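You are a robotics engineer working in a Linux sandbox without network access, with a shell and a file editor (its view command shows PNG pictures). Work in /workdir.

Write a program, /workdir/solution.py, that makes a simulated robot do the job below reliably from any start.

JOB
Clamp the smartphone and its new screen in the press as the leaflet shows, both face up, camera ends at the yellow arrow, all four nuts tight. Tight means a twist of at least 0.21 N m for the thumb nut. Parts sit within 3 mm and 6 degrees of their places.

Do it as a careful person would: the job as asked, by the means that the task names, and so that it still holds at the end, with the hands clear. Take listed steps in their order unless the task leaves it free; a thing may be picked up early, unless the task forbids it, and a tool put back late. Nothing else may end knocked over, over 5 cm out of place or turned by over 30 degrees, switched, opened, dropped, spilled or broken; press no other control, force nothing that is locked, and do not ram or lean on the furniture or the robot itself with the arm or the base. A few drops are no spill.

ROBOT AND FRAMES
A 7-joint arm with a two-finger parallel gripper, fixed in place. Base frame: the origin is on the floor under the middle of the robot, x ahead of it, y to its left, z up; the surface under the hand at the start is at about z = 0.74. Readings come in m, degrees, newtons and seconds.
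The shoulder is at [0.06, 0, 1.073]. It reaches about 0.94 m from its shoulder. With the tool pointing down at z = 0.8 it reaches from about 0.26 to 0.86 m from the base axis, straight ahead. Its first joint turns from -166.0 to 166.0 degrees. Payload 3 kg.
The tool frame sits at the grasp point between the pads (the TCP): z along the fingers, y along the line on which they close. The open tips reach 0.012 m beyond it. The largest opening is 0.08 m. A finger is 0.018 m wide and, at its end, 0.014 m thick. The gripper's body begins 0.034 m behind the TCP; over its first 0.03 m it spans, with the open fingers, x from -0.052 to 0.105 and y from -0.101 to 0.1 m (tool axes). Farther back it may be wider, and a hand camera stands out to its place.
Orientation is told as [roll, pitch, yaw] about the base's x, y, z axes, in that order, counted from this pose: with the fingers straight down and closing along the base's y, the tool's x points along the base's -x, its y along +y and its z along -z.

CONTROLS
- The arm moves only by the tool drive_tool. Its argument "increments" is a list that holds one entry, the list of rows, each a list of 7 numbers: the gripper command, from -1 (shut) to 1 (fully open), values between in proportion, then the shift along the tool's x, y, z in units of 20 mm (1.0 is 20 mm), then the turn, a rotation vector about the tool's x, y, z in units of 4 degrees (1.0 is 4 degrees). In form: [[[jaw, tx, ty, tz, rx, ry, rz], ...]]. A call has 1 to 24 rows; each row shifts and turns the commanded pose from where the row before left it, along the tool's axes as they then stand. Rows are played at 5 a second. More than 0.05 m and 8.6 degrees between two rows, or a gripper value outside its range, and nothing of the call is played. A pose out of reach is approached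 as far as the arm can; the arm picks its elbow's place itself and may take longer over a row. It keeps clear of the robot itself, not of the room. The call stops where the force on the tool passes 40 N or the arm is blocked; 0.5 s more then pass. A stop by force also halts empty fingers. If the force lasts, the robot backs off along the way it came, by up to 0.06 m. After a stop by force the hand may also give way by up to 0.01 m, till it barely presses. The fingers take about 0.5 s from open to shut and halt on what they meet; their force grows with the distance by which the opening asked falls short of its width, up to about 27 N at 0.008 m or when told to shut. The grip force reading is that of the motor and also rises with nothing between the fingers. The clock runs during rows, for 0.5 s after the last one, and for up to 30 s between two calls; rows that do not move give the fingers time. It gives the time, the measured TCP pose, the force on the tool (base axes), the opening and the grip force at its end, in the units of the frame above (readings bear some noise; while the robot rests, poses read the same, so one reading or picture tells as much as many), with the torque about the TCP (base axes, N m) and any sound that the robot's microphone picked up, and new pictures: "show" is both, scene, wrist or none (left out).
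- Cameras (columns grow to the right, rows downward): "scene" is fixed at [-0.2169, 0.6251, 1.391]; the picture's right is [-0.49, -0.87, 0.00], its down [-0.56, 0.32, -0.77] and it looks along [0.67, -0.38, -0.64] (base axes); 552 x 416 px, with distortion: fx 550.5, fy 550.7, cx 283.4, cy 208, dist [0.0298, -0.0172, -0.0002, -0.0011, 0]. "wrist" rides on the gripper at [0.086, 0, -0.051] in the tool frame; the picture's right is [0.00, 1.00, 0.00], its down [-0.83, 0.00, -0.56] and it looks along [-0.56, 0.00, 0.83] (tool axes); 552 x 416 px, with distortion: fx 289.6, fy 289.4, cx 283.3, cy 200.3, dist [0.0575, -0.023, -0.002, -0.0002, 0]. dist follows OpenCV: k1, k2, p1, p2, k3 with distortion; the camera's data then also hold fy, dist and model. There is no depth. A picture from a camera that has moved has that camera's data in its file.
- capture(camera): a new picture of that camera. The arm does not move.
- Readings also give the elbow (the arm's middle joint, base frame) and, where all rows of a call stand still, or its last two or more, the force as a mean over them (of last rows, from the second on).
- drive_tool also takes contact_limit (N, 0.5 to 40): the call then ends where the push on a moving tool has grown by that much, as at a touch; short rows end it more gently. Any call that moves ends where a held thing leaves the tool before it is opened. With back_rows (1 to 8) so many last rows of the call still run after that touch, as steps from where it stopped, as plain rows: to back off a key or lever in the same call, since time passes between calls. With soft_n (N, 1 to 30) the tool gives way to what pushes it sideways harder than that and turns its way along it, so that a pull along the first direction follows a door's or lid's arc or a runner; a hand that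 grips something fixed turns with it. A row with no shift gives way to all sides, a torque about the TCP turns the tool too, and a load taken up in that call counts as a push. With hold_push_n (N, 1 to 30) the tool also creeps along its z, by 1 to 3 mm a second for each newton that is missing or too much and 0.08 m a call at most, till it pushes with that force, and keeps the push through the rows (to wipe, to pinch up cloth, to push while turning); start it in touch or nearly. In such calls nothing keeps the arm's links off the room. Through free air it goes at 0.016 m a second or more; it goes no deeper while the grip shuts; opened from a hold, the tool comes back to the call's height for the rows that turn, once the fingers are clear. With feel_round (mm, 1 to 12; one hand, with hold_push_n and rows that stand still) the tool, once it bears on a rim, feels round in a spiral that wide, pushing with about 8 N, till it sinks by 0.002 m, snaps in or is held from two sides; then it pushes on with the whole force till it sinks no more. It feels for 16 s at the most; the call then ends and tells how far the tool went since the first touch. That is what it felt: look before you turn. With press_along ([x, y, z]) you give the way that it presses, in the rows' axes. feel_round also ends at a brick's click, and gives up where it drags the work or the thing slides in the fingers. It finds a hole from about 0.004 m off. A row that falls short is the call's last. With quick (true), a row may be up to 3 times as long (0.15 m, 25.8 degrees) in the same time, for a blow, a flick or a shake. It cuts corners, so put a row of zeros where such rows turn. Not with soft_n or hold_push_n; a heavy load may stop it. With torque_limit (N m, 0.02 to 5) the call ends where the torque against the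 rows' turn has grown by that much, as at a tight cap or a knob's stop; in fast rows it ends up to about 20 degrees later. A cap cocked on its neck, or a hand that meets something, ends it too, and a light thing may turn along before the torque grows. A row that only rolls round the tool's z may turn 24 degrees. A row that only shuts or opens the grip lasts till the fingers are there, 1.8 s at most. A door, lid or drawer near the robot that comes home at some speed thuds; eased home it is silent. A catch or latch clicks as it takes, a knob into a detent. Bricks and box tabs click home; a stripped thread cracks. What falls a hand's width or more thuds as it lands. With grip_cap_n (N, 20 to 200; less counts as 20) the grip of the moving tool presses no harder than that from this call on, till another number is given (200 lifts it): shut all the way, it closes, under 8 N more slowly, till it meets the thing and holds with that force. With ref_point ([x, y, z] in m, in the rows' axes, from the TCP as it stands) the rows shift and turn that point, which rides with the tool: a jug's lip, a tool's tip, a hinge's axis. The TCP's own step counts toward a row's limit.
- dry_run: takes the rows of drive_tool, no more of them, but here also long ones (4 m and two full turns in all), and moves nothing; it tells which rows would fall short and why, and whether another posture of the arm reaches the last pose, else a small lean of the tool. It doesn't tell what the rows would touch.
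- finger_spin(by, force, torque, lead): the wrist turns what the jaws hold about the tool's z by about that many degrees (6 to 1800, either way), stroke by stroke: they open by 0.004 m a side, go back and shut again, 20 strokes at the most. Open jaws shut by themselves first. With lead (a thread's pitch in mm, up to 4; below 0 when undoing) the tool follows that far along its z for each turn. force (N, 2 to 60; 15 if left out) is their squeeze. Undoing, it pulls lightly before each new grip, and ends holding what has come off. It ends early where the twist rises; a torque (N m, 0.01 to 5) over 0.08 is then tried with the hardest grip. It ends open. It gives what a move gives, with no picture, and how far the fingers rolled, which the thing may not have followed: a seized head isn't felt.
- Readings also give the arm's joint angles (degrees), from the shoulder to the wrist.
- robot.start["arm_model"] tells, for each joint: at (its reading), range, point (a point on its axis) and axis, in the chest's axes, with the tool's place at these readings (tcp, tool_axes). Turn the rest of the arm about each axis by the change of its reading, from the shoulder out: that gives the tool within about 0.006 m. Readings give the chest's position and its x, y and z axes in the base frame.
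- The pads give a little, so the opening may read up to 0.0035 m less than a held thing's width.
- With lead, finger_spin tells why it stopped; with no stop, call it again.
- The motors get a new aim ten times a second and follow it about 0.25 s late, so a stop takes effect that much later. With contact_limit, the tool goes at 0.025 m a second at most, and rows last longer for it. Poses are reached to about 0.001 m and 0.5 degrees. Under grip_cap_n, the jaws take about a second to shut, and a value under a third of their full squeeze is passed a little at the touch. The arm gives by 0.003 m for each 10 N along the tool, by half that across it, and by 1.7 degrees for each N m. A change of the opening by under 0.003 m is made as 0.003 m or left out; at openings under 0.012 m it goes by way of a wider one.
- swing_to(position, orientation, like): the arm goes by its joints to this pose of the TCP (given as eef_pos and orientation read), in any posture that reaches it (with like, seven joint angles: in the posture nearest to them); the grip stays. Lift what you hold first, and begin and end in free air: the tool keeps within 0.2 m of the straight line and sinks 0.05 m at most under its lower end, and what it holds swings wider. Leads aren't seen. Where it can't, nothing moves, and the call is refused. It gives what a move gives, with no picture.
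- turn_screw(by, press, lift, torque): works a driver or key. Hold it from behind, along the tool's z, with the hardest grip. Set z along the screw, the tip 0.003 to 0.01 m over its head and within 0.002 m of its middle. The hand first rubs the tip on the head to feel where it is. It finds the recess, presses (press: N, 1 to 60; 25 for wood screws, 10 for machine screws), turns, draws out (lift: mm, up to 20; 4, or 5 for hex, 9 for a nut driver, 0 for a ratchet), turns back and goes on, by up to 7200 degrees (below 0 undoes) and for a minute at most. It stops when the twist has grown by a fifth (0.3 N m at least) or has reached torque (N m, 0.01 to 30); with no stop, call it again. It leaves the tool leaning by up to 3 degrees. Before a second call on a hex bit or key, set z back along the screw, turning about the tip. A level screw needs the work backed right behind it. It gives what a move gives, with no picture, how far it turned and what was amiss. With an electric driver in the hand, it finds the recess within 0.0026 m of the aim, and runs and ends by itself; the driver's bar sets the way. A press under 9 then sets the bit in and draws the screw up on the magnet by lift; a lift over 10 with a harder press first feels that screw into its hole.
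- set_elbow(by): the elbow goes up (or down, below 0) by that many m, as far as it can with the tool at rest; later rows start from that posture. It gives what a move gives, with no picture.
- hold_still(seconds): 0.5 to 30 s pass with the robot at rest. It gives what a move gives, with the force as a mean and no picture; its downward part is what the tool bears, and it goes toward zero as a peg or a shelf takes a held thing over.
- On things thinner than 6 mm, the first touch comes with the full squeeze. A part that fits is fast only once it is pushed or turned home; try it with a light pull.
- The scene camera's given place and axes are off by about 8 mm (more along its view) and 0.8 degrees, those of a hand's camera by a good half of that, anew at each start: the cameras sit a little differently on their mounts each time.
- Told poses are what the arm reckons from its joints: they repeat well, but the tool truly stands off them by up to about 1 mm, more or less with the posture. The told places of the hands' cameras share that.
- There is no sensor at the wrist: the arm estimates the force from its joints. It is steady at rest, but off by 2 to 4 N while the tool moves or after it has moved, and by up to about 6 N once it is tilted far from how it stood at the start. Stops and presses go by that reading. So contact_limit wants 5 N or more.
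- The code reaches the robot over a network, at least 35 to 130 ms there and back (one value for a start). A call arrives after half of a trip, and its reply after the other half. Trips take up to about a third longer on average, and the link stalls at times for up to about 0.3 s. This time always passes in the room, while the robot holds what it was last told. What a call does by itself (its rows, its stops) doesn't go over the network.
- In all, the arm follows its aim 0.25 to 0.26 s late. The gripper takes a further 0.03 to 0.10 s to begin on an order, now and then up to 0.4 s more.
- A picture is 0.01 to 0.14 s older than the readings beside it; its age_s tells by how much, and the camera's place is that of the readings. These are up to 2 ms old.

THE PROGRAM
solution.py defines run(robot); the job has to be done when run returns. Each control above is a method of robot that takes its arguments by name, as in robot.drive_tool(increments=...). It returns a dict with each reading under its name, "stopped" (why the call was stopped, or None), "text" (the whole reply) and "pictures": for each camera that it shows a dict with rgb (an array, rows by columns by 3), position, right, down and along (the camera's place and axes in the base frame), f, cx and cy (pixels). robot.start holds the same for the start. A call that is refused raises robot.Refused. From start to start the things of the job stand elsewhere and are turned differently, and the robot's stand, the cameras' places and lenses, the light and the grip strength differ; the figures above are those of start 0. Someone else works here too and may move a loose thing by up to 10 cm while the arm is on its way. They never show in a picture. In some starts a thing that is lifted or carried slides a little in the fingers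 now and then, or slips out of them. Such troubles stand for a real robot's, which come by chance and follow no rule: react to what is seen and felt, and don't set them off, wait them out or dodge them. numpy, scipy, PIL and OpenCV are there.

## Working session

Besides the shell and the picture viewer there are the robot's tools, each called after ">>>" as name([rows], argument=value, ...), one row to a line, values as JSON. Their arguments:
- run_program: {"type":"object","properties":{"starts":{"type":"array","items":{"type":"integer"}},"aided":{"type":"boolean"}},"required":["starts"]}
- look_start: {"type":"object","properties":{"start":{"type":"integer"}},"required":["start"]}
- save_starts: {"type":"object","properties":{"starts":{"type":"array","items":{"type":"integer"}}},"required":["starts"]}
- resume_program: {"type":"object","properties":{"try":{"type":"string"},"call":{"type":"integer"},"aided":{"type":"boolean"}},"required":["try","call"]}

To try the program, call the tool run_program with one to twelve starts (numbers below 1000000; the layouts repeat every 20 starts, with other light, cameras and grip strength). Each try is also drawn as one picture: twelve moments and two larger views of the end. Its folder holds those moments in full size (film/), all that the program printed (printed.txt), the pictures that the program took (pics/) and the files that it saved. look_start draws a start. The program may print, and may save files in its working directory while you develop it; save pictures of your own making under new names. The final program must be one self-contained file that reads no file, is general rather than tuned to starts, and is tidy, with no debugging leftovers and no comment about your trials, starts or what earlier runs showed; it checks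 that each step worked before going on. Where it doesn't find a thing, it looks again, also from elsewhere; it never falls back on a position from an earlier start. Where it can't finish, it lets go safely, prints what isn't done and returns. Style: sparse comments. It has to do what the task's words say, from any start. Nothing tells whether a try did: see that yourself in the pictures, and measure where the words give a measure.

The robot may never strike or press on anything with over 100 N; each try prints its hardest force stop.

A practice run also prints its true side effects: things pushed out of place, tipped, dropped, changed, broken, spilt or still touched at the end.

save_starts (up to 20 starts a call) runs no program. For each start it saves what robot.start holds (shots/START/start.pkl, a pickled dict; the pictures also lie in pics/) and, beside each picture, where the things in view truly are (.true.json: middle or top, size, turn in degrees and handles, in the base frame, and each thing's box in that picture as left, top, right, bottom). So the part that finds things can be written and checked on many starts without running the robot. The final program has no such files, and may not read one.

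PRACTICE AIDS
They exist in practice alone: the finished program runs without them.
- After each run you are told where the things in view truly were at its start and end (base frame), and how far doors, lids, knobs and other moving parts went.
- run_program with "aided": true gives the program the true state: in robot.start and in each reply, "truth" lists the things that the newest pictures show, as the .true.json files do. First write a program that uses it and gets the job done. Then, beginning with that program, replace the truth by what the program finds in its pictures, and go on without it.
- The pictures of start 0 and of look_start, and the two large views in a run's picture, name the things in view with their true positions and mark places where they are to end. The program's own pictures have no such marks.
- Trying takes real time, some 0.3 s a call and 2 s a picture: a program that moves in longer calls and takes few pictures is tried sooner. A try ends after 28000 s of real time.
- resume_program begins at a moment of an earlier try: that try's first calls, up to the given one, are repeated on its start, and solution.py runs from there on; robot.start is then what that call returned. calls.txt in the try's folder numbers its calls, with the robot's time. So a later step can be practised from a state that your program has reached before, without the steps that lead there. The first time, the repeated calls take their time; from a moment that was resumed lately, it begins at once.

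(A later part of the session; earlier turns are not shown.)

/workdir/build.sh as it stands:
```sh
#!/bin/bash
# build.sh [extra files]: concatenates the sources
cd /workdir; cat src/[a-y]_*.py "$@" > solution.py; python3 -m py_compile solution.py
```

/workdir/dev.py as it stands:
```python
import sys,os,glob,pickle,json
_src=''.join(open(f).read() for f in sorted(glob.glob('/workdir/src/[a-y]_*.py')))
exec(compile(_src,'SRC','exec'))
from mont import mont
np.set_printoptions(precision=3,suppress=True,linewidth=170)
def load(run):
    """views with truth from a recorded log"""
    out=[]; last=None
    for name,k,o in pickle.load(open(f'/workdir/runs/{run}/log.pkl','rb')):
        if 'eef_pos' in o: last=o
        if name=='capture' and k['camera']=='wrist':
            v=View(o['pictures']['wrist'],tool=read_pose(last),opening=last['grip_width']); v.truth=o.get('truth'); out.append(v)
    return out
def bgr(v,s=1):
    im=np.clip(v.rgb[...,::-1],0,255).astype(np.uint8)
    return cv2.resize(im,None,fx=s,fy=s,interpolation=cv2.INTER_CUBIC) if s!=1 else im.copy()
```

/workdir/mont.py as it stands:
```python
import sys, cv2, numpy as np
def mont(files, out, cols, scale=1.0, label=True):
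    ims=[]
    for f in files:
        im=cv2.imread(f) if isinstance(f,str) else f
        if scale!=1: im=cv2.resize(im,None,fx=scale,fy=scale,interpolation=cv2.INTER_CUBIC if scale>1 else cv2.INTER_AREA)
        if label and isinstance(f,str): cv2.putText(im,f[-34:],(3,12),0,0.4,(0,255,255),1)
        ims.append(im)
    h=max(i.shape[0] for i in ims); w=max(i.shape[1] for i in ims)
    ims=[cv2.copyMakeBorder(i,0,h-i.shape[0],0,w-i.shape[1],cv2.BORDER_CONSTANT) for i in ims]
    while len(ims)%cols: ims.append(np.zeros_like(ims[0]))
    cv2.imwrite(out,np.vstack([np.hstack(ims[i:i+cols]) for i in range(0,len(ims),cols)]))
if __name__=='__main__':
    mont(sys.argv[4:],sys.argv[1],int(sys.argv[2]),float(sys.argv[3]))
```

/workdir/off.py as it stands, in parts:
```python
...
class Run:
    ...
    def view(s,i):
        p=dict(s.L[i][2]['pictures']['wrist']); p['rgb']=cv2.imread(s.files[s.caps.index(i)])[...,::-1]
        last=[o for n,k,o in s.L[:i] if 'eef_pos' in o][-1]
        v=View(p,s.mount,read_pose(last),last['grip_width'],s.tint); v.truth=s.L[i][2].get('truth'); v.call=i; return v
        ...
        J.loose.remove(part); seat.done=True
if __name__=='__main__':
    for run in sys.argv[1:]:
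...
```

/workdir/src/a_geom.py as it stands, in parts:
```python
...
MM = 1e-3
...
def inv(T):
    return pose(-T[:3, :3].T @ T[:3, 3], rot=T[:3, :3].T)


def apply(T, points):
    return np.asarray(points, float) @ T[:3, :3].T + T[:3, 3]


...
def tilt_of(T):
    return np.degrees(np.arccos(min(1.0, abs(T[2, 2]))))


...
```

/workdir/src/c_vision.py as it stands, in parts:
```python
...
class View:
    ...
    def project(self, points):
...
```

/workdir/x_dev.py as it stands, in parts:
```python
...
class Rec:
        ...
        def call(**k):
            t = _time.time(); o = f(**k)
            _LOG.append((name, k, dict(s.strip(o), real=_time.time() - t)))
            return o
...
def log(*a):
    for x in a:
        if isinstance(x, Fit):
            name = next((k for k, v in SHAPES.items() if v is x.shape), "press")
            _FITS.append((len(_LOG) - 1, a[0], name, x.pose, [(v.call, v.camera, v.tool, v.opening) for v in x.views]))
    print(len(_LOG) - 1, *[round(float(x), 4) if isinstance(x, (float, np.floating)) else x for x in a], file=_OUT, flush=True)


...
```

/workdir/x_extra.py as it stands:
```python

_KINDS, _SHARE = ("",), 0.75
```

View /workdir/v/a.png

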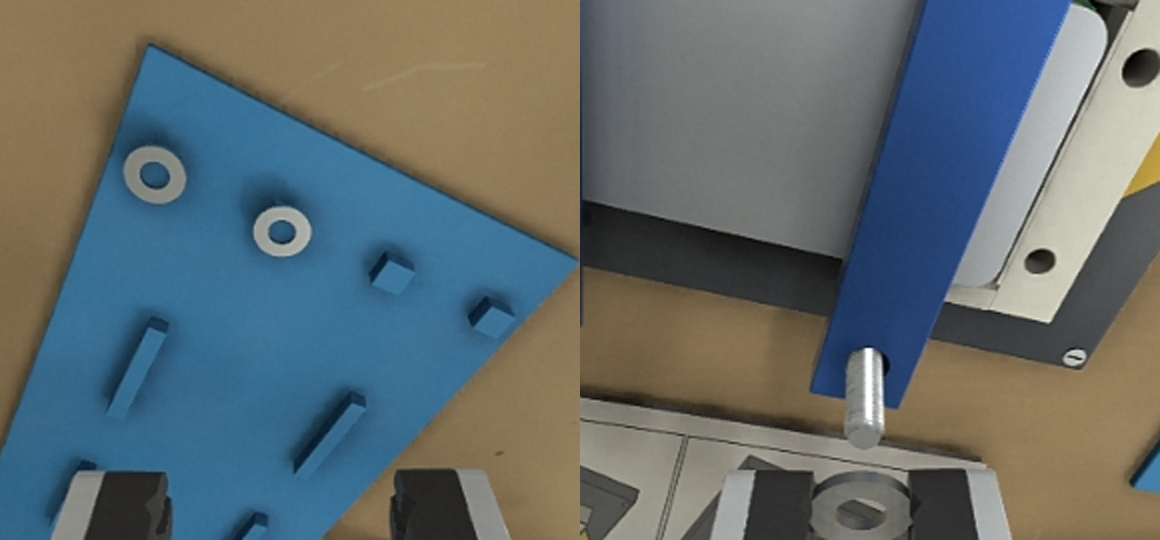

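```bash
cd /workdir && python3 - <<'E'
import cv2,numpy as np,pickle,glob
L,F=pickle.load(open('runs/033_start72/log.pkl','rb'))
caps=[i for i,(n,k,o) in enumerate(L) if n=='capture']; ps=sorted(glob.glob('runs/033_start72/pics/*wrist.png'))
m=dict(zip(caps[::-1],ps[::-1])); print(m[64],m[90])
ims=[cv2.imread(m[n]) for n in (64,90)]
cv2.imwrite('v/a.png',np.hstack([cv2.resize(i[250:416,200:370],None,fx=3,fy=3,interpolation=cv2.INTER_CUBIC) for i in ims]))
E
```

```text
runs/033_start72/pics/571_wrist.png runs/033_start72/pics/598_wrist.png
```

View /workdir/v/a.png

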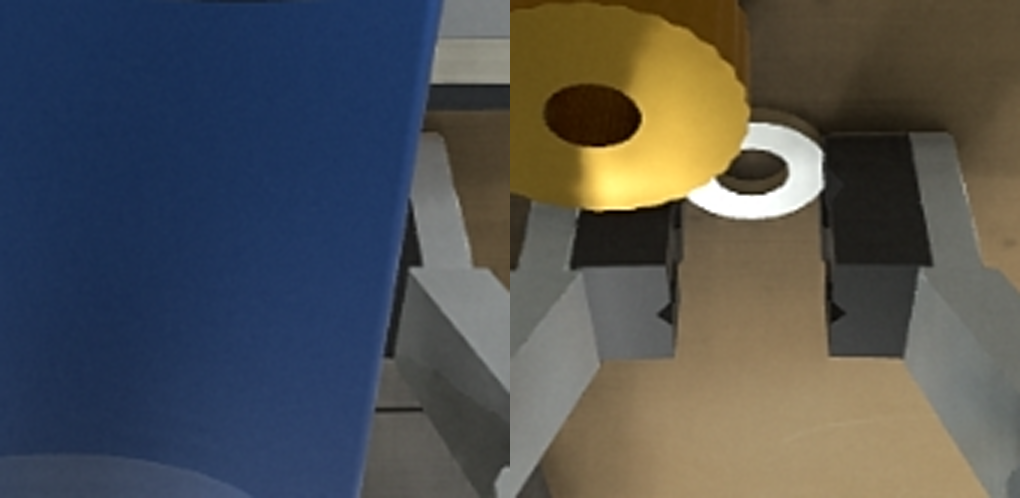

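```bash
cd /workdir && printf '\n_KINDS, _SHARE = ("washer", "nut"), 0.6\n' > x_extra.py && ./build.sh x_dev.py x_drop.py x_extra.py && echo ok
```

```text
ok
```

>>> run_program(starts=[90,97,104,83], aided=true)

```text
start 90: the program ran to its end; ended at 2591 s after 1447 calls; force stops 0; side effects: none; picture: runs/034_start90/film.png
truly, at the start (base frame, m): end fence middle [0.31, 0.337, 0.75], turned 126.0 degrees; end fence middle [0.514, 0.21, 0.75], turned -46.0 degrees; red silicone pad middle [0.422, 0.628, 0.753], turned -49.0 degrees; open smartphone middle [0.355, 0.57, 0.754], turned -49.0 degrees; new screen middle [0.287, 0.512, 0.752], turned -49.0 degrees; green foam pad middle [0.737, 0.27, 0.753], turned -46.0 degrees; pressure block middle [0.673, 0.208, 0.755], turned -46.0 degrees; clamp bar middle [0.379, 0.266, 0.745], turned 70.0 degrees; clamp bar middle [0.426, 0.353, 0.745], turned 48.0 degrees; washer middle [0.184, 0.507, 0.752], turned -49.0 degrees; washer middle [0.211, 0.475, 0.752], turned -49.0 degrees; washer middle [0.238, 0.443, 0.752], turned -49.0 degrees; washer middle [0.265, 0.411, 0.752], turned -49.0 degrees; thumb nut middle [0.594, 0.289, 0.747], turned -34.0 degrees; thumb nut middle [0.622, 0.114, 0.751], turned -46.0 degrees; thumb nut middle [0.471, 0.143, 0.747], turned 86.0 degrees
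truly, at the end (base frame, m): end fence middle [0.471, 0.474, 0.766], turned 135.0 degrees; end fence middle [0.565, 0.379, 0.766], turned -45.0 degrees; red silicone pad middle [0.518, 0.427, 0.758], turned -45.0 degrees; open smartphone middle [0.518, 0.426, 0.763], turned -45.0 degrees; new screen middle [0.518, 0.428, 0.768], turned -45.0 degrees; green foam pad middle [0.518, 0.427, 0.771], turned -45.0 degrees; pressure block middle [0.517, 0.427, 0.777], turned -45.0 degrees; clamp bar middle [0.491, 0.454, 0.786], turned -45.0 degrees; clamp bar middle [0.545, 0.4, 0.786], turned -45.0 degrees; washer middle [0.456, 0.418, 0.792], turned -126.0 degrees; washer middle [0.63, 0.511, 0.741], turned -79.0 degrees; washer middle [0.579, 0.434, 0.792], turned -80.0 degrees; washer middle [0.525, 0.488, 0.792], turned -138.0 degrees; thumb nut middle [0.58, 0.434, 0.806], turned -31.0 degrees; thumb nut middle [0.509, 0.364, 0.806], turned 108.0 degrees; thumb nut middle [0.429, 0.528, 0.751], turned 35.0 degrees
GAVE UP washer 658 the washer lies where the hand can't get at it
GAVE UP nut 1401 the nut isn't where it was
Done: the press is assembled, and the nuts take 0 N m.
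troubles: [['87', 'the arm stopped on its way (stopped in row 6: the'], ['146', 'the arm stopped on its way (stopped in row 10: t'], ['182', 'no phone was found'], ['322', 'the arm stopped on its way (test drop)'], ['380', 'the arm stopped on its way (test drop)'], ['426', 'the arm stopped on its way (test drop)'], ['469', "the washer lies where the hand can't get at it"], ['485', "the washer lies where the hand can't get at it"]]
calls 1448 real 2355 robot 2591.4

start 97: the program ran to its end; ended at 2843 s after 1631 calls; force stops 1, the hardest at 40 N; side effects: none; picture: runs/034_start97/film.png
truly, at the start (base frame, m): end fence middle [0.351, 0.357, 0.75], turned 131.0 degrees; end fence middle [0.453, 0.368, 0.75], turned 50.0 degrees; red silicone pad middle [0.427, 0.617, 0.753], turned -45.0 degrees; open smartphone middle [0.364, 0.554, 0.754], turned -45.0 degrees; new screen middle [0.301, 0.491, 0.752], turned -45.0 degrees; green foam pad middle [0.762, 0.294, 0.753], turned -47.0 degrees; pressure block middle [0.697, 0.234, 0.755], turned -47.0 degrees; clamp bar middle [0.349, 0.258, 0.745], turned 48.0 degrees; clamp bar middle [0.455, 0.279, 0.745], turned 54.0 degrees; washer middle [0.198, 0.478, 0.752], turned -45.0 degrees; washer middle [0.228, 0.448, 0.752], turned -45.0 degrees; washer middle [0.258, 0.419, 0.752], turned -45.0 degrees; washer middle [0.287, 0.389, 0.752], turned -45.0 degrees; thumb nut middle [0.588, 0.19, 0.751], turned 3.0 degrees; thumb nut middle [0.682, 0.054, 0.747], turned -5.0 degrees; thumb nut middle [0.588, 0.111, 0.751], turned -168.0 degrees
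truly, at the end (base frame, m): end fence middle [0.599, 0.344, 0.766], turned -45.0 degrees; end fence middle [0.506, 0.438, 0.766], turned 135.0 degrees; red silicone pad middle [0.553, 0.39, 0.758], turned -45.0 degrees; open smartphone middle [0.553, 0.391, 0.763], turned -45.0 degrees; new screen middle [0.552, 0.39, 0.768], turned -45.0 degrees; green foam pad middle [0.553, 0.391, 0.771], turned -45.0 degrees; pressure block middle [0.553, 0.391, 0.777], turned -45.0 degrees; clamp bar middle [0.526, 0.417, 0.786], turned -45.0 degrees; clamp bar middle [0.58, 0.363, 0.786], turned -45.0 degrees; washer middle [0.615, 0.399, 0.792], turned -74.0 degrees; washer middle [0.49, 0.382, 0.792], turned -105.0 degrees; washer middle [0.672, 0.505, 0.749], turned -160.0 degrees; washer middle [0.561, 0.453, 0.792], turned -74.0 degrees; thumb nut middle [0.615, 0.399, 0.806], turned 33.0 degrees; thumb nut middle [0.544, 0.328, 0.806], turned 29.0 degrees; thumb nut middle [0.491, 0.382, 0.806], turned -136.0 degrees
GAVE UP washer 986 no washer was found
GAVE UP nut 1545 the nut isn't where it was
Done: the press is assembled, and the nuts take 0 N m.
troubles: [['177', "the bar isn't where it was"], ['222', 'the arm stopped on its way (test drop)'], ['249', "the washer isn't where it was"], ['309', 'the arm stopped on its way (test drop)'], ['401', 'the arm stopped on its way (test drop)'], ['486', "the washer isn't where it was"], ['544', "the washer isn't where it was"], ['602', "the washer isn't where it was"]]
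calls 1632 real 2376 robot 2843.0

start 104: the program ran to its end; ended at 3617 s after 1936 calls; force stops 0; side effects: none; picture: runs/034_start104/film.png
truly, at the start (base frame, m): end fence middle [0.326, 0.458, 0.75], turned -131.0 degrees; end fence middle [0.528, 0.426, 0.75], turned 47.0 degrees; red silicone pad middle [0.373, 0.764, 0.753], turned -43.0 degrees; open smartphone middle [0.313, 0.698, 0.754], turned -43.0 degrees; new screen middle [0.253, 0.633, 0.752], turned -43.0 degrees; green foam pad middle [0.758, 0.425, 0.753], turned -46.0 degrees; pressure block middle [0.694, 0.363, 0.755], turned -46.0 degrees; clamp bar middle [0.41, 0.361, 0.745], turned 52.0 degrees; clamp bar middle [0.431, 0.437, 0.745], turned 54.0 degrees; washer middle [0.151, 0.615, 0.752], turned -43.0 degrees; washer middle [0.182, 0.587, 0.752], turned -43.0 degrees; washer middle [0.212, 0.558, 0.752], turned -43.0 degrees; washer middle [0.243, 0.53, 0.752], turned -43.0 degrees; thumb nut middle [0.607, 0.325, 0.751], turned -46.0 degrees; thumb nut middle [0.62, 0.214, 0.751], turned 68.0 degrees; thumb nut middle [0.512, 0.367, 0.747], turned 125.0 degrees
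truly, at the end (base frame, m): end fence middle [0.565, 0.52, 0.766], turned -45.0 degrees; end fence middle [0.471, 0.615, 0.766], turned 135.0 degrees; open smartphone middle [0.518, 0.567, 0.763], turned -45.0 degrees; green foam pad middle [0.518, 0.567, 0.771], turned -45.0 degrees; pressure block middle [0.518, 0.568, 0.777], turned -45.0 degrees; clamp bar middle [0.491, 0.595, 0.786], turned -45.0 degrees; clamp bar middle [0.544, 0.54, 0.786], turned -45.0 degrees; washer middle [0.432, 0.549, 0.749], turned -2.0 degrees; washer middle [0.455, 0.558, 0.792], turned -55.0 degrees; washer middle [0.579, 0.576, 0.792], turned -66.0 degrees; thumb nut middle [0.37, 0.615, 0.754], turned 37.0 degrees; thumb nut middle [0.58, 0.576, 0.806], turned 121.0 degrees; thumb nut middle [0.455, 0.559, 0.806], turned -18.0 degrees; parts mat middle [0.288, 0.671, 0.745], turned -43.0 degrees; scrap tray middle [0.267, 0.861, 0.754], turned -45.0 degrees; leaflet middle [0.375, 1.047, 0.873], turned -45.0 degrees
GAVE UP washer 880 no washer was found
GAVE UP washer 1015 no washer was found
GAVE UP nut 1549 no nut was found
GAVE UP nut 1935 no nut was found
Done: the press is assembled, and the nuts take 0 N m.
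troubles: [['245', 'the arm stopped on its way (test drop)'], ['261', "the washer isn't where it was"], ['298', "the washer isn't where it was"], ['391', 'the arm stopped on its way (test drop)'], ['430', "the washer isn't where it was"], ['520', 'the arm stopped on its way (test drop)'], ['582', "the washer isn't where it was"], ['643', "the washer isn't where it was"]]
calls 1937 real 2992 robot 3617.4

start 83: the program ran to its end; ended at 2069 s after 1235 calls; force stops 0; side effects: none; picture: runs/034_start83/film.png
truly, at the start (base frame, m): end fence middle [0.176, 0.376, 0.75], turned -22.0 degrees; end fence middle [0.339, 0.227, 0.75], turned -38.0 degrees; red silicone pad middle [0.252, 0.64, 0.753], turned -46.0 degrees; open smartphone middle [0.187, 0.579, 0.754], turned -46.0 degrees; new screen middle [0.122, 0.518, 0.752], turned -46.0 degrees; green foam pad middle [0.589, 0.306, 0.753], turned -45.0 degrees; pressure block middle [0.526, 0.243, 0.755], turned -45.0 degrees; clamp bar middle [0.262, 0.399, 0.745], turned -144.0 degrees; clamp bar middle [0.246, 0.285, 0.745], turned 99.0 degrees; washer middle [0.02, 0.507, 0.752], turned -46.0 degrees; washer middle [0.049, 0.477, 0.752], turned -46.0 degrees; washer middle [0.078, 0.446, 0.752], turned -46.0 degrees; washer middle [0.106, 0.416, 0.752], turned -46.0 degrees; thumb nut middle [0.469, 0.202, 0.751], turned 82.0 degrees; thumb nut middle [0.531, 0.148, 0.751], turned -148.0 degrees; thumb nut middle [0.407, 0.187, 0.751], turned 70.0 degrees
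truly, at the end (base frame, m): end fence middle [0.424, 0.379, 0.766], turned -45.0 degrees; end fence middle [0.33, 0.473, 0.766], turned 135.0 degrees; red silicone pad middle [0.377, 0.425, 0.758], turned -45.0 degrees; open smartphone middle [0.376, 0.426, 0.763], turned -45.0 degrees; new screen middle [0.377, 0.427, 0.768], turned -45.0 degrees; green foam pad middle [0.377, 0.426, 0.771], turned 135.0 degrees; pressure block middle [0.378, 0.426, 0.777], turned -45.0 degrees; clamp bar middle [0.404, 0.399, 0.786], turned 135.0 degrees; clamp bar middle [0.349, 0.453, 0.786], turned 135.0 degrees; washer middle [0.438, 0.434, 0.792], turned -76.0 degrees; washer middle [0.163, 0.484, 0.753], turned -176.0 degrees; washer middle [0.315, 0.417, 0.792], turned -76.0 degrees; washer middle [0.431, 0.472, 0.748], turned -78.0 degrees; thumb nut middle [0.438, 0.434, 0.806], turned 113.0 degrees; thumb nut middle [0.385, 0.488, 0.806], turned -92.0 degrees; thumb nut middle [0.314, 0.417, 0.806], turned 100.0 degrees
GAVE UP washer 951 no washer was found
GAVE UP washer 1007 no washer was found
Done: the press is assembled, and the nuts take 0 N m.
troubles: [['250', 'the arm stopped on its way (test drop)'], ['344', 'the arm stopped on its way (test drop)'], ['441', 'the arm stopped on its way (test drop)'], ['488', "the washer isn't where it was"], ['546', "the washer isn't where it was"], ['604', "the washer isn't where it was"], ['662', "the washer isn't where it was"], ['721', "the washer isn't where it was"]]
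calls 1236 real 1838 robot 2069.3
```

```bash
cd /workdir && for r in runs/0*; do [ -f $r/dev.txt ] || continue; n=$(grep -c "installed\|seated" $r/dev.txt); awk -v r=$r -v n=$n '/ == /{k=$3" "$4} /left the tool|slipped out/{s=s" | "$1" "k} END{if(n>5)print r, n, s}' $r/dev.txt; done | cut -c1-170
```

```text
runs/008_start20 17 
runs/015_start24 17 
runs/015_start27 17  | 126 green pad
runs/015_start32 20 
runs/016_start41 17 
runs/016_start43 17 
runs/016_start51 17 
runs/016_start57 9 
runs/020_start42 17 
runs/020_start45 17 
runs/020_start46 17  | 70 red pad | 210 bar [
runs/020_start48 17 
runs/020_start55 17 
runs/021_start53 17 
runs/021_start54 17  | 123 screen [ | 166 screen [
runs/021_start56 17  | 69 red pad
runs/021_start59 17  | 113 screen [
runs/024_start49 17  | 294 washer [
runs/024_start55 17 
runs/024_start58 17 
runs/025_start59 17  | 410 nut [
runs/025_start60 17 
runs/025_start67 17 
runs/031_start70 16 
runs/031_start72 16  | 347 bar [
runs/031_start77 16  | 79 fence [
runs/031_start84 17  | 1217 nut [
runs/033_start72 6  | 65 washer [
runs/034_start104 13  | 1148 nut [
runs/034_start83 15 
runs/034_start90 15  | 87 red pad | 146 red pad
runs/034_start97 15 
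```

```bash
cd /workdir && for s in 90 97 104 83; do echo "--- $s"; grep "DROP\|TROUBLE\|GAVE\|elbow" runs/034_start$s/dev.txt | cut -c1-110 | awk '{k=$2$3$4$5$6; if(k!=p)print; p=k}' | head -30; done
```

```text
--- 90
8 elbow [0.1919, 0.1539, 1.329] [53.8, 23.9, -11.0, 111.4, 11.4, 47.3, 60.1] reach, approached as far as the a
76 elbow [0.2262, 0.2301, 1.2341] [50.9, 46.0, 11.8, 82.0, -10.7, 53.0, -64.5] reach, approached as far as the
87 TROUBLE the arm stopped on its way (stopped in row 6: the held thing left the tool; the commanded pose is n
149 elbow [0.218, 0.1791, 1.2961] [46.3, 32.5, 6.3, 109.1, -5.5, 38.8, -77.5] proached as far as the arm can: 
182 TROUBLE no phone was found
272 elbow [0.2638, 0.12, 1.2978] [23.8, 32.4, 19.8, 110.5, -16.1, 39.3, -81.5] reach, approached as far as the
322 DROP washer [-42.54 -77.8   70.52]
322 TROUBLE the arm stopped on its way (test drop)
348 elbow [0.234, 0.129, 1.3169] [32.3, 27.2, 11.1, 134.3, -25.6, 10.1, -158.0] reach, approached as far as th
380 DROP washer [ 8.79 66.87 68.93]
380 TROUBLE the arm stopped on its way (test drop)
426 DROP washer [-83.03  34.61  62.16]
426 TROUBLE the arm stopped on its way (test drop)
469 TROUBLE the washer lies where the hand can't get at it
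657 GAVE UP washer the washer lies where the hand can't get at it
669 DROP nut [ 233.91 -208.46   18.18]
669 TROUBLE the arm stopped on its way (test drop)
715 DROP nut [47.34 54.1  77.22]
715 TROUBLE the arm stopped on its way (test drop)
733 TROUBLE the nut isn't where it was
815 DROP nut [-113.29   22.45   33.2 ]
815 TROUBLE the arm stopped on its way (test drop)
833 TROUBLE the nut isn't where it was
906 elbow [0.2398, 0.164, 1.2909] [35.3, 34.3, 21.0, 105.9, -16.8, 42.7, -69.7] reach, approached as far as th
908 TROUBLE the nut isn't where it was
909 elbow [0.2291, 0.202, 1.265] [47.7, 39.4, 7.6, 104.7, -8.4, 36.6, -74.7] reach, approached as far as the a
969 TROUBLE the nut isn't where it was
1006 elbow [0.2741, 0.151, 1.2679] [29.6, 39.3, 18.1, 93.3, 11.2, 61.5, -80.7] d as far as the arm can: row 1 
1008 TROUBLE the nut isn't where it was
1045 elbow [0.219, 0.1801, 1.2939] [44.9, 32.9, 10.8, 105.8, -8.6, 42.1, -74.5] d as far as the arm can: row 1
--- 97
41 elbow [0.2461, 0.126, 1.3099] [27.9, 29.3, 17.0, 113.6, -8.6, 38.2, -175.2] d as far as the arm can: row 1 
62 elbow [0.2489, 0.1552, 1.289] [43.4, 34.1, -12.0, 106.4, 8.9, 40.5, -18.3] ach, approached as far as the ar
177 TROUBLE the bar isn't where it was
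222 DROP washer [-43.69 -78.29  70.23]
222 TROUBLE the arm stopped on its way (test drop)
247 elbow [0.2519, 0.105, 1.3161] [23.2, 27.6, 14.4, 134.1, -28.9, 10.2, -161.2] ach, approached as far as the
249 TROUBLE the washer isn't where it was
276 elbow [0.2521, 0.1029, 1.3157] [22.0, 27.8, 16.7, 132.2, -22.6, 17.4, -166.6] ach, approached as far as th
309 DROP washer [ 7.69 67.81 67.47]
309 TROUBLE the arm stopped on its way (test drop)
401 DROP washer [-79.02  35.73  45.45]
401 TROUBLE the arm stopped on its way (test drop)
484 elbow [0.2579, 0.143, 1.29] [32.2, 33.8, 10.8, 100.0, -5.9, 44.4, -60.0] ach, approached as far as the arm
486 TROUBLE the washer isn't where it was
635 elbow [0.1429, 0.15, 1.3511] [56.5, 17.2, 9.8, 119.6, -4.5, 62.9, -0.9] ach, approached as far as the arm 
661 TROUBLE the washer isn't where it was
832 elbow [0.1851, 0.1991, 1.3002] [50.3, 32.2, 22.0, 81.3, -10.9, 92.8, 3.8] ach, approached as far as the ar
872 TROUBLE the washer isn't where it was
905 elbow [0.151, 0.1449, 1.351] [50.3, 17.3, 16.2, 120.1, -6.6, 62.5, 0.7] ach, approached as far as the arm 
929 TROUBLE no washer was found
985 GAVE UP washer no washer was found
997 DROP nut [ 208.87 -166.97   17.89]
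997 TROUBLE the arm stopped on its way (test drop)
1042 DROP nut [38.12 50.27 75.21]
1042 TROUBLE the arm stopped on its way (test drop)
1058 TROUBLE the nut isn't where it was
1091 elbow [0.15, 0.148, 1.3502] [51.4, 17.6, 15.1, 119.8, -6.4, 62.6, 0.6] ach, approached as far as the arm 
1130 DROP nut [36.97 92.27 58.73]
1130 TROUBLE the arm stopped on its way (test drop)
1146 TROUBLE the nut isn't where it was
--- 104
12 elbow [0.2922, 0.1469, 1.2498] [25.7, 43.6, 22.9, 81.6, -5.9, 57.5, -89.0]  reach, approached as far as the
45 elbow [0.2551, 0.232, 1.1928] [45.9, 54.2, 15.2, 70.9, -14.3, 55.7, -162.5]  reach, approached as far as th
245 DROP washer [-43.64 -77.27  69.53]
245 TROUBLE the arm stopped on its way (test drop)
261 TROUBLE the washer isn't where it was
391 DROP washer [83.31 34.07 59.92]
391 TROUBLE the arm stopped on its way (test drop)
430 TROUBLE the washer isn't where it was
462 elbow [0.2109, 0.162, 1.313] [41.9, 28.2, 13.7, 102.8, -12.1, 69.2, -8.5]  reach, approached as far as the
520 DROP washer [-8.69 45.22 65.68]
520 TROUBLE the arm stopped on its way (test drop)
554 elbow [0.2099, 0.1611, 1.314] [41.9, 28.1, 13.6, 103.0, -12.1, 68.8, -8.7]  reach, approached as far as th
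582 TROUBLE the washer isn't where it was
612 elbow [0.252, 0.106, 1.3151] [23.9, 27.9, 13.6, 103.6, -18.4, 67.2, -23.2]  reach, approached as far as th
617 elbow [0.163, 0.2561, 1.2481] [64.1, 43.4, 13.8, 77.5, -7.7, 79.3, 8.6]  reach, approached as far as the a
643 TROUBLE the washer isn't where it was
675 elbow [0.2031, 0.165, 1.3159] [45.6, 27.5, 9.5, 103.5, -9.8, 68.2, -9.8]  reach, approached as far as the 
703 TROUBLE the washer isn't where it was
735 elbow [0.2139, 0.1589, 1.3131] [40.4, 28.4, 15.5, 102.9, -13.0, 69.2, -7.6]  reach, approached as far as t
763 TROUBLE the washer isn't where it was
793 elbow [0.2509, 0.107, 1.3149] [24.7, 27.7, 12.5, 104.0, -17.7, 66.2, -23.9]  reach, approached as far as t
821 TROUBLE no washer was found
851 elbow [0.247, 0.1142, 1.316] [28.0, 27.5, 8.9, 103.8, -16.2, 66.5, -24.4]  reach, approached as far as the
879 GAVE UP washer no washer was found
881 TROUBLE the washer isn't where it was
897 TROUBLE the washer lies where the hand can't get at it
898 elbow [0.2612, 0.1969, 1.2381] [40.3, 45.4, 14.4, 84.0, -14.7, 46.8, 15.0]  reach, approached as far as th
930 elbow [0.2129, 0.158, 1.314] [40.3, 28.1, 15.5, 103.3, -13.1, 68.8, -8.0]  reach, approached as far as the
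956 TROUBLE no washer was found
988 elbow [0.212, 0.16, 1.3139] [40.9, 28.1, 14.8, 103.2, -12.5, 68.7, -8.3]  reach, approached as far as the 
--- 83
2 elbow [0.046, 0.0179, 1.3989] [82.0, -11.6, 11.6, 129.1, 2.6, 62.4, 92.1]  approached as far as the arm can:
25 elbow [0.2061, 0.1368, 1.3311] [51.3, 23.6, -20.1, 95.6, -0.3, 95.4, -15.1] ch, approached as far as the ar
46 elbow [0.1777, 0.1531, 1.336] [46.6, 21.9, 13.7, 127.8, -9.4, 31.2, -157.5] ch, approached as far as the ar
142 elbow [0.1271, 0.2091, 1.315] [64.5, 28.4, 21.1, 125.5, -20.4, 29.4, -32.4] ch, approached as far as the a
250 DROP washer [-44.36 -77.43  71.49]
250 TROUBLE the arm stopped on its way (test drop)
344 DROP washer [11.86 65.43 68.32]
344 TROUBLE the arm stopped on its way (test drop)
379 elbow [0.088, 0.158, 1.357] [74.7, 15.0, 10.3, 123.2, 2.2, 60.7, 13.4] ch, approached as far as the arm ca
441 DROP washer [-30.32  56.08  70.7 ]
441 TROUBLE the arm stopped on its way (test drop)
488 TROUBLE the washer isn't where it was
697 elbow [0.1481, 0.247, 1.2681] [67.1, 38.9, 10.2, 84.7, -4.5, 76.0, 7.7] ch, approached as far as the arm c
721 TROUBLE the washer isn't where it was
893 TROUBLE no washer was found
928 elbow [0.147, 0.246, 1.27] [67.3, 38.5, 10.3, 85.1, -4.5, 75.8, 7.8] ch, approached as far as the arm can:
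950 GAVE UP washer no washer was found
950 TROUBLE no washer was found
1006 GAVE UP washer no washer was found
1017 DROP nut [ 188.46 -148.4    18.99]
1017 TROUBLE the arm stopped on its way (test drop)
1065 DROP nut [38.13 49.53 76.1 ]
1065 TROUBLE the arm stopped on its way (test drop)
1081 TROUBLE the nut isn't where it was
1152 DROP nut [-31.44  92.56  36.62]
1152 TROUBLE the arm stopped on its way (test drop)
1198 DROP nut [ 304.65 -125.61   17.8 ]
1198 TROUBLE the arm stopped on its way (test drop)
```

```bash
cd /workdir && cat > t26.py <<'E'
from dev import *
run,a,b=sys.argv[1],int(sys.argv[2]),int(sys.argv[3]); kind=sys.argv[4] if len(sys.argv)>4 else 'washer'
L,F=pickle.load(open(f'runs/{run}/log.pkl','rb')); P=[f[3] for f in F if f[2]=='press'][-1]
S={}
for i in range(a,b+1):
    n,k,o=L[i]
    if n!='capture': continue
    for t in o.get('truth',[]):
        if kind in t['name']: S.setdefault((tuple((apply(inv(P),t['centre'])*1e3/2).round().astype(int)*2),round(t['tilt']/5)*5),[]).append(i)
for k,v in S.items(): print('truth',[int(x) for x in k[0]],'tilt',k[1],v[0],v[-1],len(v))
for f in F:
    if a<=f[0]<=b and f[2].startswith(kind): print(f[0],f[1],f[2],(apply(inv(P),f[3][:3,3])*1e3).round(),round(tilt_of(f[3])),[v[0] for v in f[4]])
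E
python3 t26.py 034_start90 715 815 nut; sed -n '/^715 DROP/,/^815 DROP/p' runs/034_start90/dev.txt | cut -c1-130 | grep -v "held\|press\|down\|shut"
```

```text
729 found nut [150. -42. -15.] 1 [729]
729 found nut [ 168. -232.  -14.] 1 [727]
729 found nut [123. 120. -14.] 6 [727]
731 look nut [120. 121. -13.] 14 [731]
733 look nut [121. 123. -16.] 16 [731, 733]
745 found nut [150. -42. -15.] 1 [745]
745 found nut [ 168. -234.  -17.] 0 [743]
745 found nut [-90. -54. -12.] 17 [743]
759 found nut [150. -42. -16.] 0 [759]
759 found nut [ 167. -233.  -16.] 0 [755]
781 found nut [150. -42. -15.] 1 [771]
781 found nut [ 166. -233.  -18.] 4 [775]
781 found nut [132. 105.  -1.] 19 [773]
783 look nut [151. -42. -16.] 0 [783]
785 look nut [151. -43. -16.] 1 [783, 785]
793 held nut [151. -42. -16.] 0 [793]
795 held nut [38. 50. 70.] 0 [795]
802 seated nut [38. 50. 43.] 0 [802]
804 look nut [ 167. -233.  -15.] 0 [804]
806 look nut [ 167. -233.  -15.] 0 [804, 806]
811 held nut [ 168. -233.  -16.] 1 [811]
715 DROP nut [47.34 54.1  77.22]
715 TROUBLE the arm stopped on its way (test drop)
729 found nut <[594.3 289.6 741.3] yaw -45.1 tilt 0.6 sup 0.99 shown 1.00 paint 1.00>
729 found nut <[472.5 142.9 741.6] yaw -45.1 tilt 0.7 sup 0.96 shown 1.00 paint 1.00>
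729 found nut <[690.  422.9 741.8] yaw -45.0 tilt 6.0 sup 0.73 shown 1.00 paint 1.00>
731 look <[689.  425.9 743.1] yaw -44.7 tilt 14.4 sup 0.67 shown 1.00 paint 1.00>
733 look <[690.9 426.4 740.1] yaw -45.0 tilt 15.6 sup 0.49 shown 1.00 paint 1.00>
733 TROUBLE the nut isn't where it was
745 found nut <[594.5 289.4 740.9] yaw -45.1 tilt 0.8 sup 0.99 shown 1.00 paint 1.00>
745 found nut <[471.3 141.8 738.7] yaw -45.1 tilt 0.5 sup 0.96 shown 1.00 paint 1.00>
745 found nut <[415.9 451.1 743.9] yaw -43.8 tilt 17.3 sup 0.68 shown 0.71 paint 1.00>
747 look None
747 TROUBLE the nut isn't where it was
759 found nut <[594.7 289.3 740.3] yaw -45.1 tilt 0.3 sup 0.99 shown 1.00 paint 1.00>
759 found nut <[471.4 143.1 739.9] yaw -45.1 tilt 0.4 sup 0.96 shown 1.00 paint 1.00>
781 found nut <[594.5 289.4 741.1] yaw -45.1 tilt 0.5 sup 0.99 shown 1.00 paint 1.00>
781 found nut <[470.  143.2 738.3] yaw -45.1 tilt 3.5 sup 0.97 shown 1.00 paint 1.00>
781 found nut <[685.8 406.5 755.6] yaw -45.5 tilt 19.4 sup 0.79 shown 0.73 paint 1.00>
783 look <[594.9 288.6 740.2] yaw -45.1 tilt 0.1 sup 0.99 shown 1.00 paint 1.00>
785 look <[594.7 288.5 740.5] yaw -45.1 tilt 0.8 sup 0.94 shown 1.00 paint 1.00>
785 == nut [ 0.1 40.  11.5  0.   0.   0.  14.5 38.  50.  37. ]
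799 set 0.0067 [-0.09 -0.17  6.67 -0.45 -0.23 -1.94] True
802 seated <[580.7 433.8 798.8] yaw -45.1 tilt 0.3 sup 0.81 shown 1.00 paint 1.00> [ 0.25 -0.02  6.12  0.4   4.45  0.02]
804 look <[470.8 142.9 741. ] yaw -45.1 tilt 0.4 sup 0.98 shown 1.00 paint 1.00>
806 look <[471.  142.5 740.6] yaw -45.1 tilt 0.2 sup 0.95 shown 1.00 paint 1.00>
806 == nut [  0.   40.   11.5   0.    0.    0.   14.5 -38.   50.   37. ]
815 DROP nut [-113.29   22.45   33.2 ]
```

```bash
cd /workdir && sed -i "s/    if n!='capture': continue/    pass/" t26.py && python3 t26.py 034_start90 715 1400 nut | grep truth; echo; python3 t26.py 034_start97 1042 1600 nut | grep truth;  echo; python3 t26.py 034_start104 1015 1930 nut | grep truth; echo;  python3 t26.py 034_start83 1017 1230 nut | grep truth; python3 - <<'E'
import pickle
L,F=pickle.load(open('/workdir/runs/034_start90/log.pkl','rb'))
print(L[731][2].keys()); print(L[730][2].get('truth'))
E
```

```text
truth [38, 50, 50] tilt 0 1042 1600 559
truth [330, -146, -8] tilt 0 1042 1567 526
truth [-36, -50, 50] tilt 0 1042 1600 559
truth [298, -136, 26] tilt 0 1568 1568 1
truth [298, -136, -8] tilt 0 1569 1590 22
truth [298, -134, -8] tilt 0 1591 1600 10

truth [234, -108, -4] tilt 0 1015 1025 11
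truth [322, -176, -4] tilt 0 1015 1146 132
truth [138, -146, -8] tilt 0 1015 1091 77
truth [220, -108, 26] tilt 0 1026 1026 1
truth [232, -96, 2] tilt 90 1027 1930 904
truth [136, -146, -8] tilt 0 1092 1093 2
truth [38, 50, 82] tilt 0 1094 1094 1
truth [38, 50, 50] tilt 0 1095 1930 836
truth [-132, -114, 24] tilt 0 1147 1147 1
truth [-140, -74, -2] tilt 85 1148 1148 1
truth [-138, -70, -2] tilt 90 1149 1930 782

truth [224, -94, -4] tilt 0 1017 1062 46
truth [306, -88, -4] tilt 0 1017 1149 133
truth [190, -148, -4] tilt 0 1017 1040 24
truth [338, -134, -8] tilt 0 1017 1194 74
truth [-38, -48, 80] tilt 0 1041 1042 2
truth [-38, -50, 68] tilt 0 1043 1043 1
truth [-38, -48, 68] tilt 0 1044 1044 1
truth [-38, -50, 66] tilt 0 1045 1047 2
truth [-38, -48, 66] tilt 0 1046 1046 1
truth [-38, -48, 52] tilt 0 1048 1230 183
truth [40, 50, 84] tilt 0 1063 1063 1
truth [38, 50, 52] tilt 0 1064 1230 167
truth [-30, 94, 46] tilt 0 1150 1150 1
truth [-30, 94, -8] tilt 0 1151 1175 25
truth [-38, 50, 80] tilt 0 1176 1177 2
truth [-38, 50, 68] tilt 0 1178 1178 1
truth [-36, 52, 66] tilt 0 1179 1182 3
truth [-38, 52, 68] tilt 0 1181 1181 1
truth [-36, 52, 52] tilt 0 1183 1230 48
truth [338, -136, -8] tilt 0 1195 1196 2
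truth [304, -126, 26] tilt 0 1197 1197 1
truth [304, -126, -4] tilt 0 1198 1221 14
truth [38, -50, 80] tilt 0 1222 1222 1
dict_keys(['stopped', 'text', 'taken', 'truth', 'pictures', 'real'])
[]
```

```bash
cd /workdir && cat off.py | head -70; cat > t27.py <<'E'
# t27.py RUN x y z call... : crops round a press-frame point
from off import *
import glob
def tiles(run,p,calls,w=45,s=3):
    R=Run(run); out=[]
    for c in calls:
        v=R.view(c); px=v.project(apply(R.press,np.array(p)*MM)); x,y=np.round(px).astype(int)
        im=cv2.copyMakeBorder(np.clip(v.rgb,0,255).astype(np.uint8),300,300,300,300,cv2.BORDER_CONSTANT)
        x,y=np.clip([x,y],-200,[750,610])
        t=cv2.resize(im[y+300-w:y+300+w,x+300-w:x+300+w,::-1],None,fx=s,fy=s,interpolation=cv2.INTER_CUBIC); cv2.putText(t,f'{run[-3:]} {c}',(3,14),0,.5,(0,0,255),1); out.append(t)
    return out
if __name__=='__main__':
    cv2.imwrite('v/a.png',np.hstack(tiles(sys.argv[1],[float(x) for x in sys.argv[2:5]],[int(x) for x in sys.argv[5:]])))
E
```

```text
# offline bench from a run's own pictures
from dev import *
import dev, time
dev.log=lambda *a:None
class FakeArm(Arm):
    def __init__(s): s.shoulder=np.array([.06,0,1.073]); s.aim=tool_pose([.5,.3,1],45); s.opening=.08; s.reply={'joint angles':[0]*7}
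class Run:
    def __init__(s,run):
        s.run=run; s.tint=1.0; s.L,s.F=pickle.load(open(f'/workdir/runs/{run}/log.pkl','rb'))
        s.caps=[i for i,(n,k,o) in enumerate(s.L) if n=='capture']
        s.files=sorted(glob.glob(f'/workdir/runs/{run}/pics/*_wrist.png'),key=lambda f:int(os.path.basename(f).split('_')[0]))[1:]
        f=next(f for f in s.F if f[1]=='found'); s.mount=np.eye(4); s.mount=inv(s.view(f[4][0][0]).told)@f[4][0][1]
        cal=[f for f in s.F if f[1]=='cal']; s.first=cal[-1][0]
        fits=[]
        for f in cal:
            v=s.view(f[4][0][0]); fits.append(Fit(PRESS,cal[-1][3],[v],sigmas(4,5,.6,1),reach=9))
        _,s.press=calibrate([f for f in fits if f.good],cal[-1][3])
        g=np.median(np.vstack([f.views[0].colours(apply(f.pose,PRESS.patches['grey'])) for f in fits]),0); s.tint=g/g[1]/PLATE_COLOUR
    def view(s,i):
        p=dict(s.L[i][2]['pictures']['wrist']); p['rgb']=cv2.imread(s.files[s.caps.index(i)])[...,::-1]
        last=[o for n,k,o in s.L[:i] if 'eef_pos' in o][-1]
        v=View(p,s.mount,read_pose(last),last['grip_width'],s.tint); v.truth=s.L[i][2].get('truth'); v.call=i; return v
    def bench(s,after=None,done=0,effort=0):
        J=Job.__new__(Job); J.arm=FakeArm(); J.seats=leaflet_steps(); J.press=s.press; J.planner=True if after else None; J.loose=[];J.bumps=[];J.ghosts=[];J.released=np.eye(4)
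        for x in J.seats[:done]: x.done=True
        c=[i for i in s.caps if i>(after or s.first)]; it=iter(c[:1]*(int(s.run[:3])<=20)+c); J.look_over=J.look_from=lambda *a,**k:s.view(next(it))
        J.rests=[]; J.survey(J.seats[done].kind if after else None,effort); return J
def terrain_picture(J,view=None):
    T=J.planner.terrain
    im=cv2.applyColorMap(np.clip(np.sqrt(T.heights/.25)*255,0,255).astype(np.uint8),cv2.COLORMAP_BONE)[::-1][130:720,100:1100]
    ims=[im]
    if view is not None: ims.append(plan_view(view,T.frame,T.HALF*MM,MM)[0][::-1,:,::-1][130:720,100:1100].astype(np.uint8))
    mont(ims,'/workdir/v/a.png',1,0.75)
def plan_all(J):
    for seat in J.seats:
        if seat.done: continue
        t=time.time()
        try: part,g=J.choose(seat)
        except Trouble as e: print('  ',e); seat.done=True; continue
        at=(apply(inv(J.press),part.pose[:3,3])*1e3).round()
        if not g:
            J.set_apart(part); P=J.planner.shove(part,seat); print('   ',seat.kind,'no grip',at,None if P is None else (apply(inv(J.press),P[-1,:3,3])*1e3).round(),round(time.time()-t,1))
        elif g.cost>2.5 or time.time()-t>2: print('   ',seat.kind,at,f'cost {g.cost:.1f} open {g.opening*1e3:.0f} bite {g.bite*1e3:.1f}',((g.pose@[0,0,TIPS,1])[:3]*1e3).round(),Rotation.from_matrix((g.pose@DOWN)[:3,:3]).as_euler('yxz',True).round(),(apply(inv(J.press),g.target[:3,3])*1e3).round(),round(time.time()-t,1))
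        if seat.kind in SHEETS: J.rests.append(part.pose)
        J.loose.remove(part); seat.done=True
if __name__=='__main__':
    for run in sys.argv[1:]:
        R=Run(run); J=R.bench(); print(run,len(J.loose)); terrain_picture(J,R.view([i for i in R.caps if i>R.first][0])); plan_all(J)
```

```bash
cd /workdir && python3 - <<'E'
from t27 import *
rows=[]
rows.append(tiles('034_start90',(121,122,-9),[727,731,733],60,2)+tiles('034_start90',(-90,-54,-5),[743],60,2))
for run,a,b,kind in (('034_start97',1042,1160,'nut'),('034_start97',401,560,'washer'),('034_start83',441,560,'washer'),('034_start104',245,440,'washer')):
    R=Run(run); print(run)
    for f in R.F:
        if a<=f[0]<=b and f[2].startswith(kind) and f[1] in('found','look'): print(' ',f[0],f[1][0],(apply(inv(R.press),f[3][:3,3])*1e3).round().astype(int),round(tilt_of(f[3])),f[4][-1][0],end=';')
    print()
cv2.imwrite('v/a.png',np.hstack(rows[0]))
E
```

```text
034_start97
  1056 f [ 330 -146  -16] 1 1054;  1056 f [ 328 -200  -16] 1 1054;  1056 f [-87 -47  -9] 23 1054;  1070 f [ 329 -146  -15] 0 1068;  1070 f [ 328 -200  -17] 1 1068;  1093 f [ 329 -146  -15] 0 1086;  1093 f [ 328 -200  -15] 0 1086;  1115 f [ 330 -146  -16] 1 1109;  1115 f [ 329 -200  -16] 1 1109;  1115 f [38 50 44] 1 1105;  1119 l [ 328 -200  -16] 0 1119;  1121 l [ 328 -200  -15] 0 1121;  1144 f [ 329 -146  -16] 1 1142;  1144 f [ 37  92 -16] 0 1144;  1158 f [ 330 -146  -17] 2 1156;
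034_start97
  415 f [-76  35  25] 3 415;  437 f [-67  41   5] 6 437;  459 f [-78  40  15] 1 449;  459 f [-394  -19  -16] 25 457;  459 f [-416  -18  -17] 28 457;  459 f [  5 163  -3] 31 447;  459 f [-375  -20  -16] 24 457;  461 l [-78  36  21] 1 461;  463 l [-78  36  20] 2 463;  542 f [-416  -19  -17] 27 540;  542 f [-376  -21  -17] 26 540;  542 f [  0 172 -15] 37 530;
034_start83
  455 f [ 4 54  2] 1 455;  477 f [ 4 54  2] 1 467;  477 f [151 178 -19] 34 469;  479 l [ 5 55  3] 0 479;  481 l [ 4 55  0] 1 481;  544 f [-394  -20  -15] 23 542;  544 f [-417  -18  -16] 27 542;
034_start104
  259 f [-167 -221   -4] 1 253;  259 f [-209 -222   -4] 0 253;  259 f [-250 -224   -4] 1 255;  259 f [-56 -75 -16] 39 257;  273 f [-166 -221   -5] 1 267;  273 f [-209 -222   -4] 1 267;  273 f [-250 -225   -4] 1 269;  296 f [-167 -221   -3] 1 294;  296 f [-209 -223   -4] 0 294;  296 f [-250 -224   -3] 0 294;  296 f [-44 -77  -5] 30 292;  310 f [-166 -221   -5] 1 304;  310 f [-209 -222   -4] 1 304;  310 f [-250 -224   -5] 1 306;  333 f [-209 -222   -3] 0 331;  333 f [-167 -221   -4] 1 331;  333 f [-250 -224   -3] 0 331;  355 f [-251 -224   -4] 0 353;  355 f [-209 -223   -4] 1 353;  355 f [-168 -221   -3] 1 353;  355 f [-385  -33    0] 23 353;  355 f [-375  -21  -17] 24 353;  355 f [-416  -19  -16] 28 353;  357 l [-251 -224   -5] 0 357;  359 l [-251 -224   -5] 0 359;  381 l [-208 -223   -5] 0 381;  383 l [-209 -222   -6] 1 383;  405 f [153  29 -17] 1 405;  405 f [-167 -221   -5] 1 399;  428 f [-167 -221   -3] 1 426;  428 f [152  29 -17] 0 420;  428 f [-70 -10  -1] 18 424;
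```

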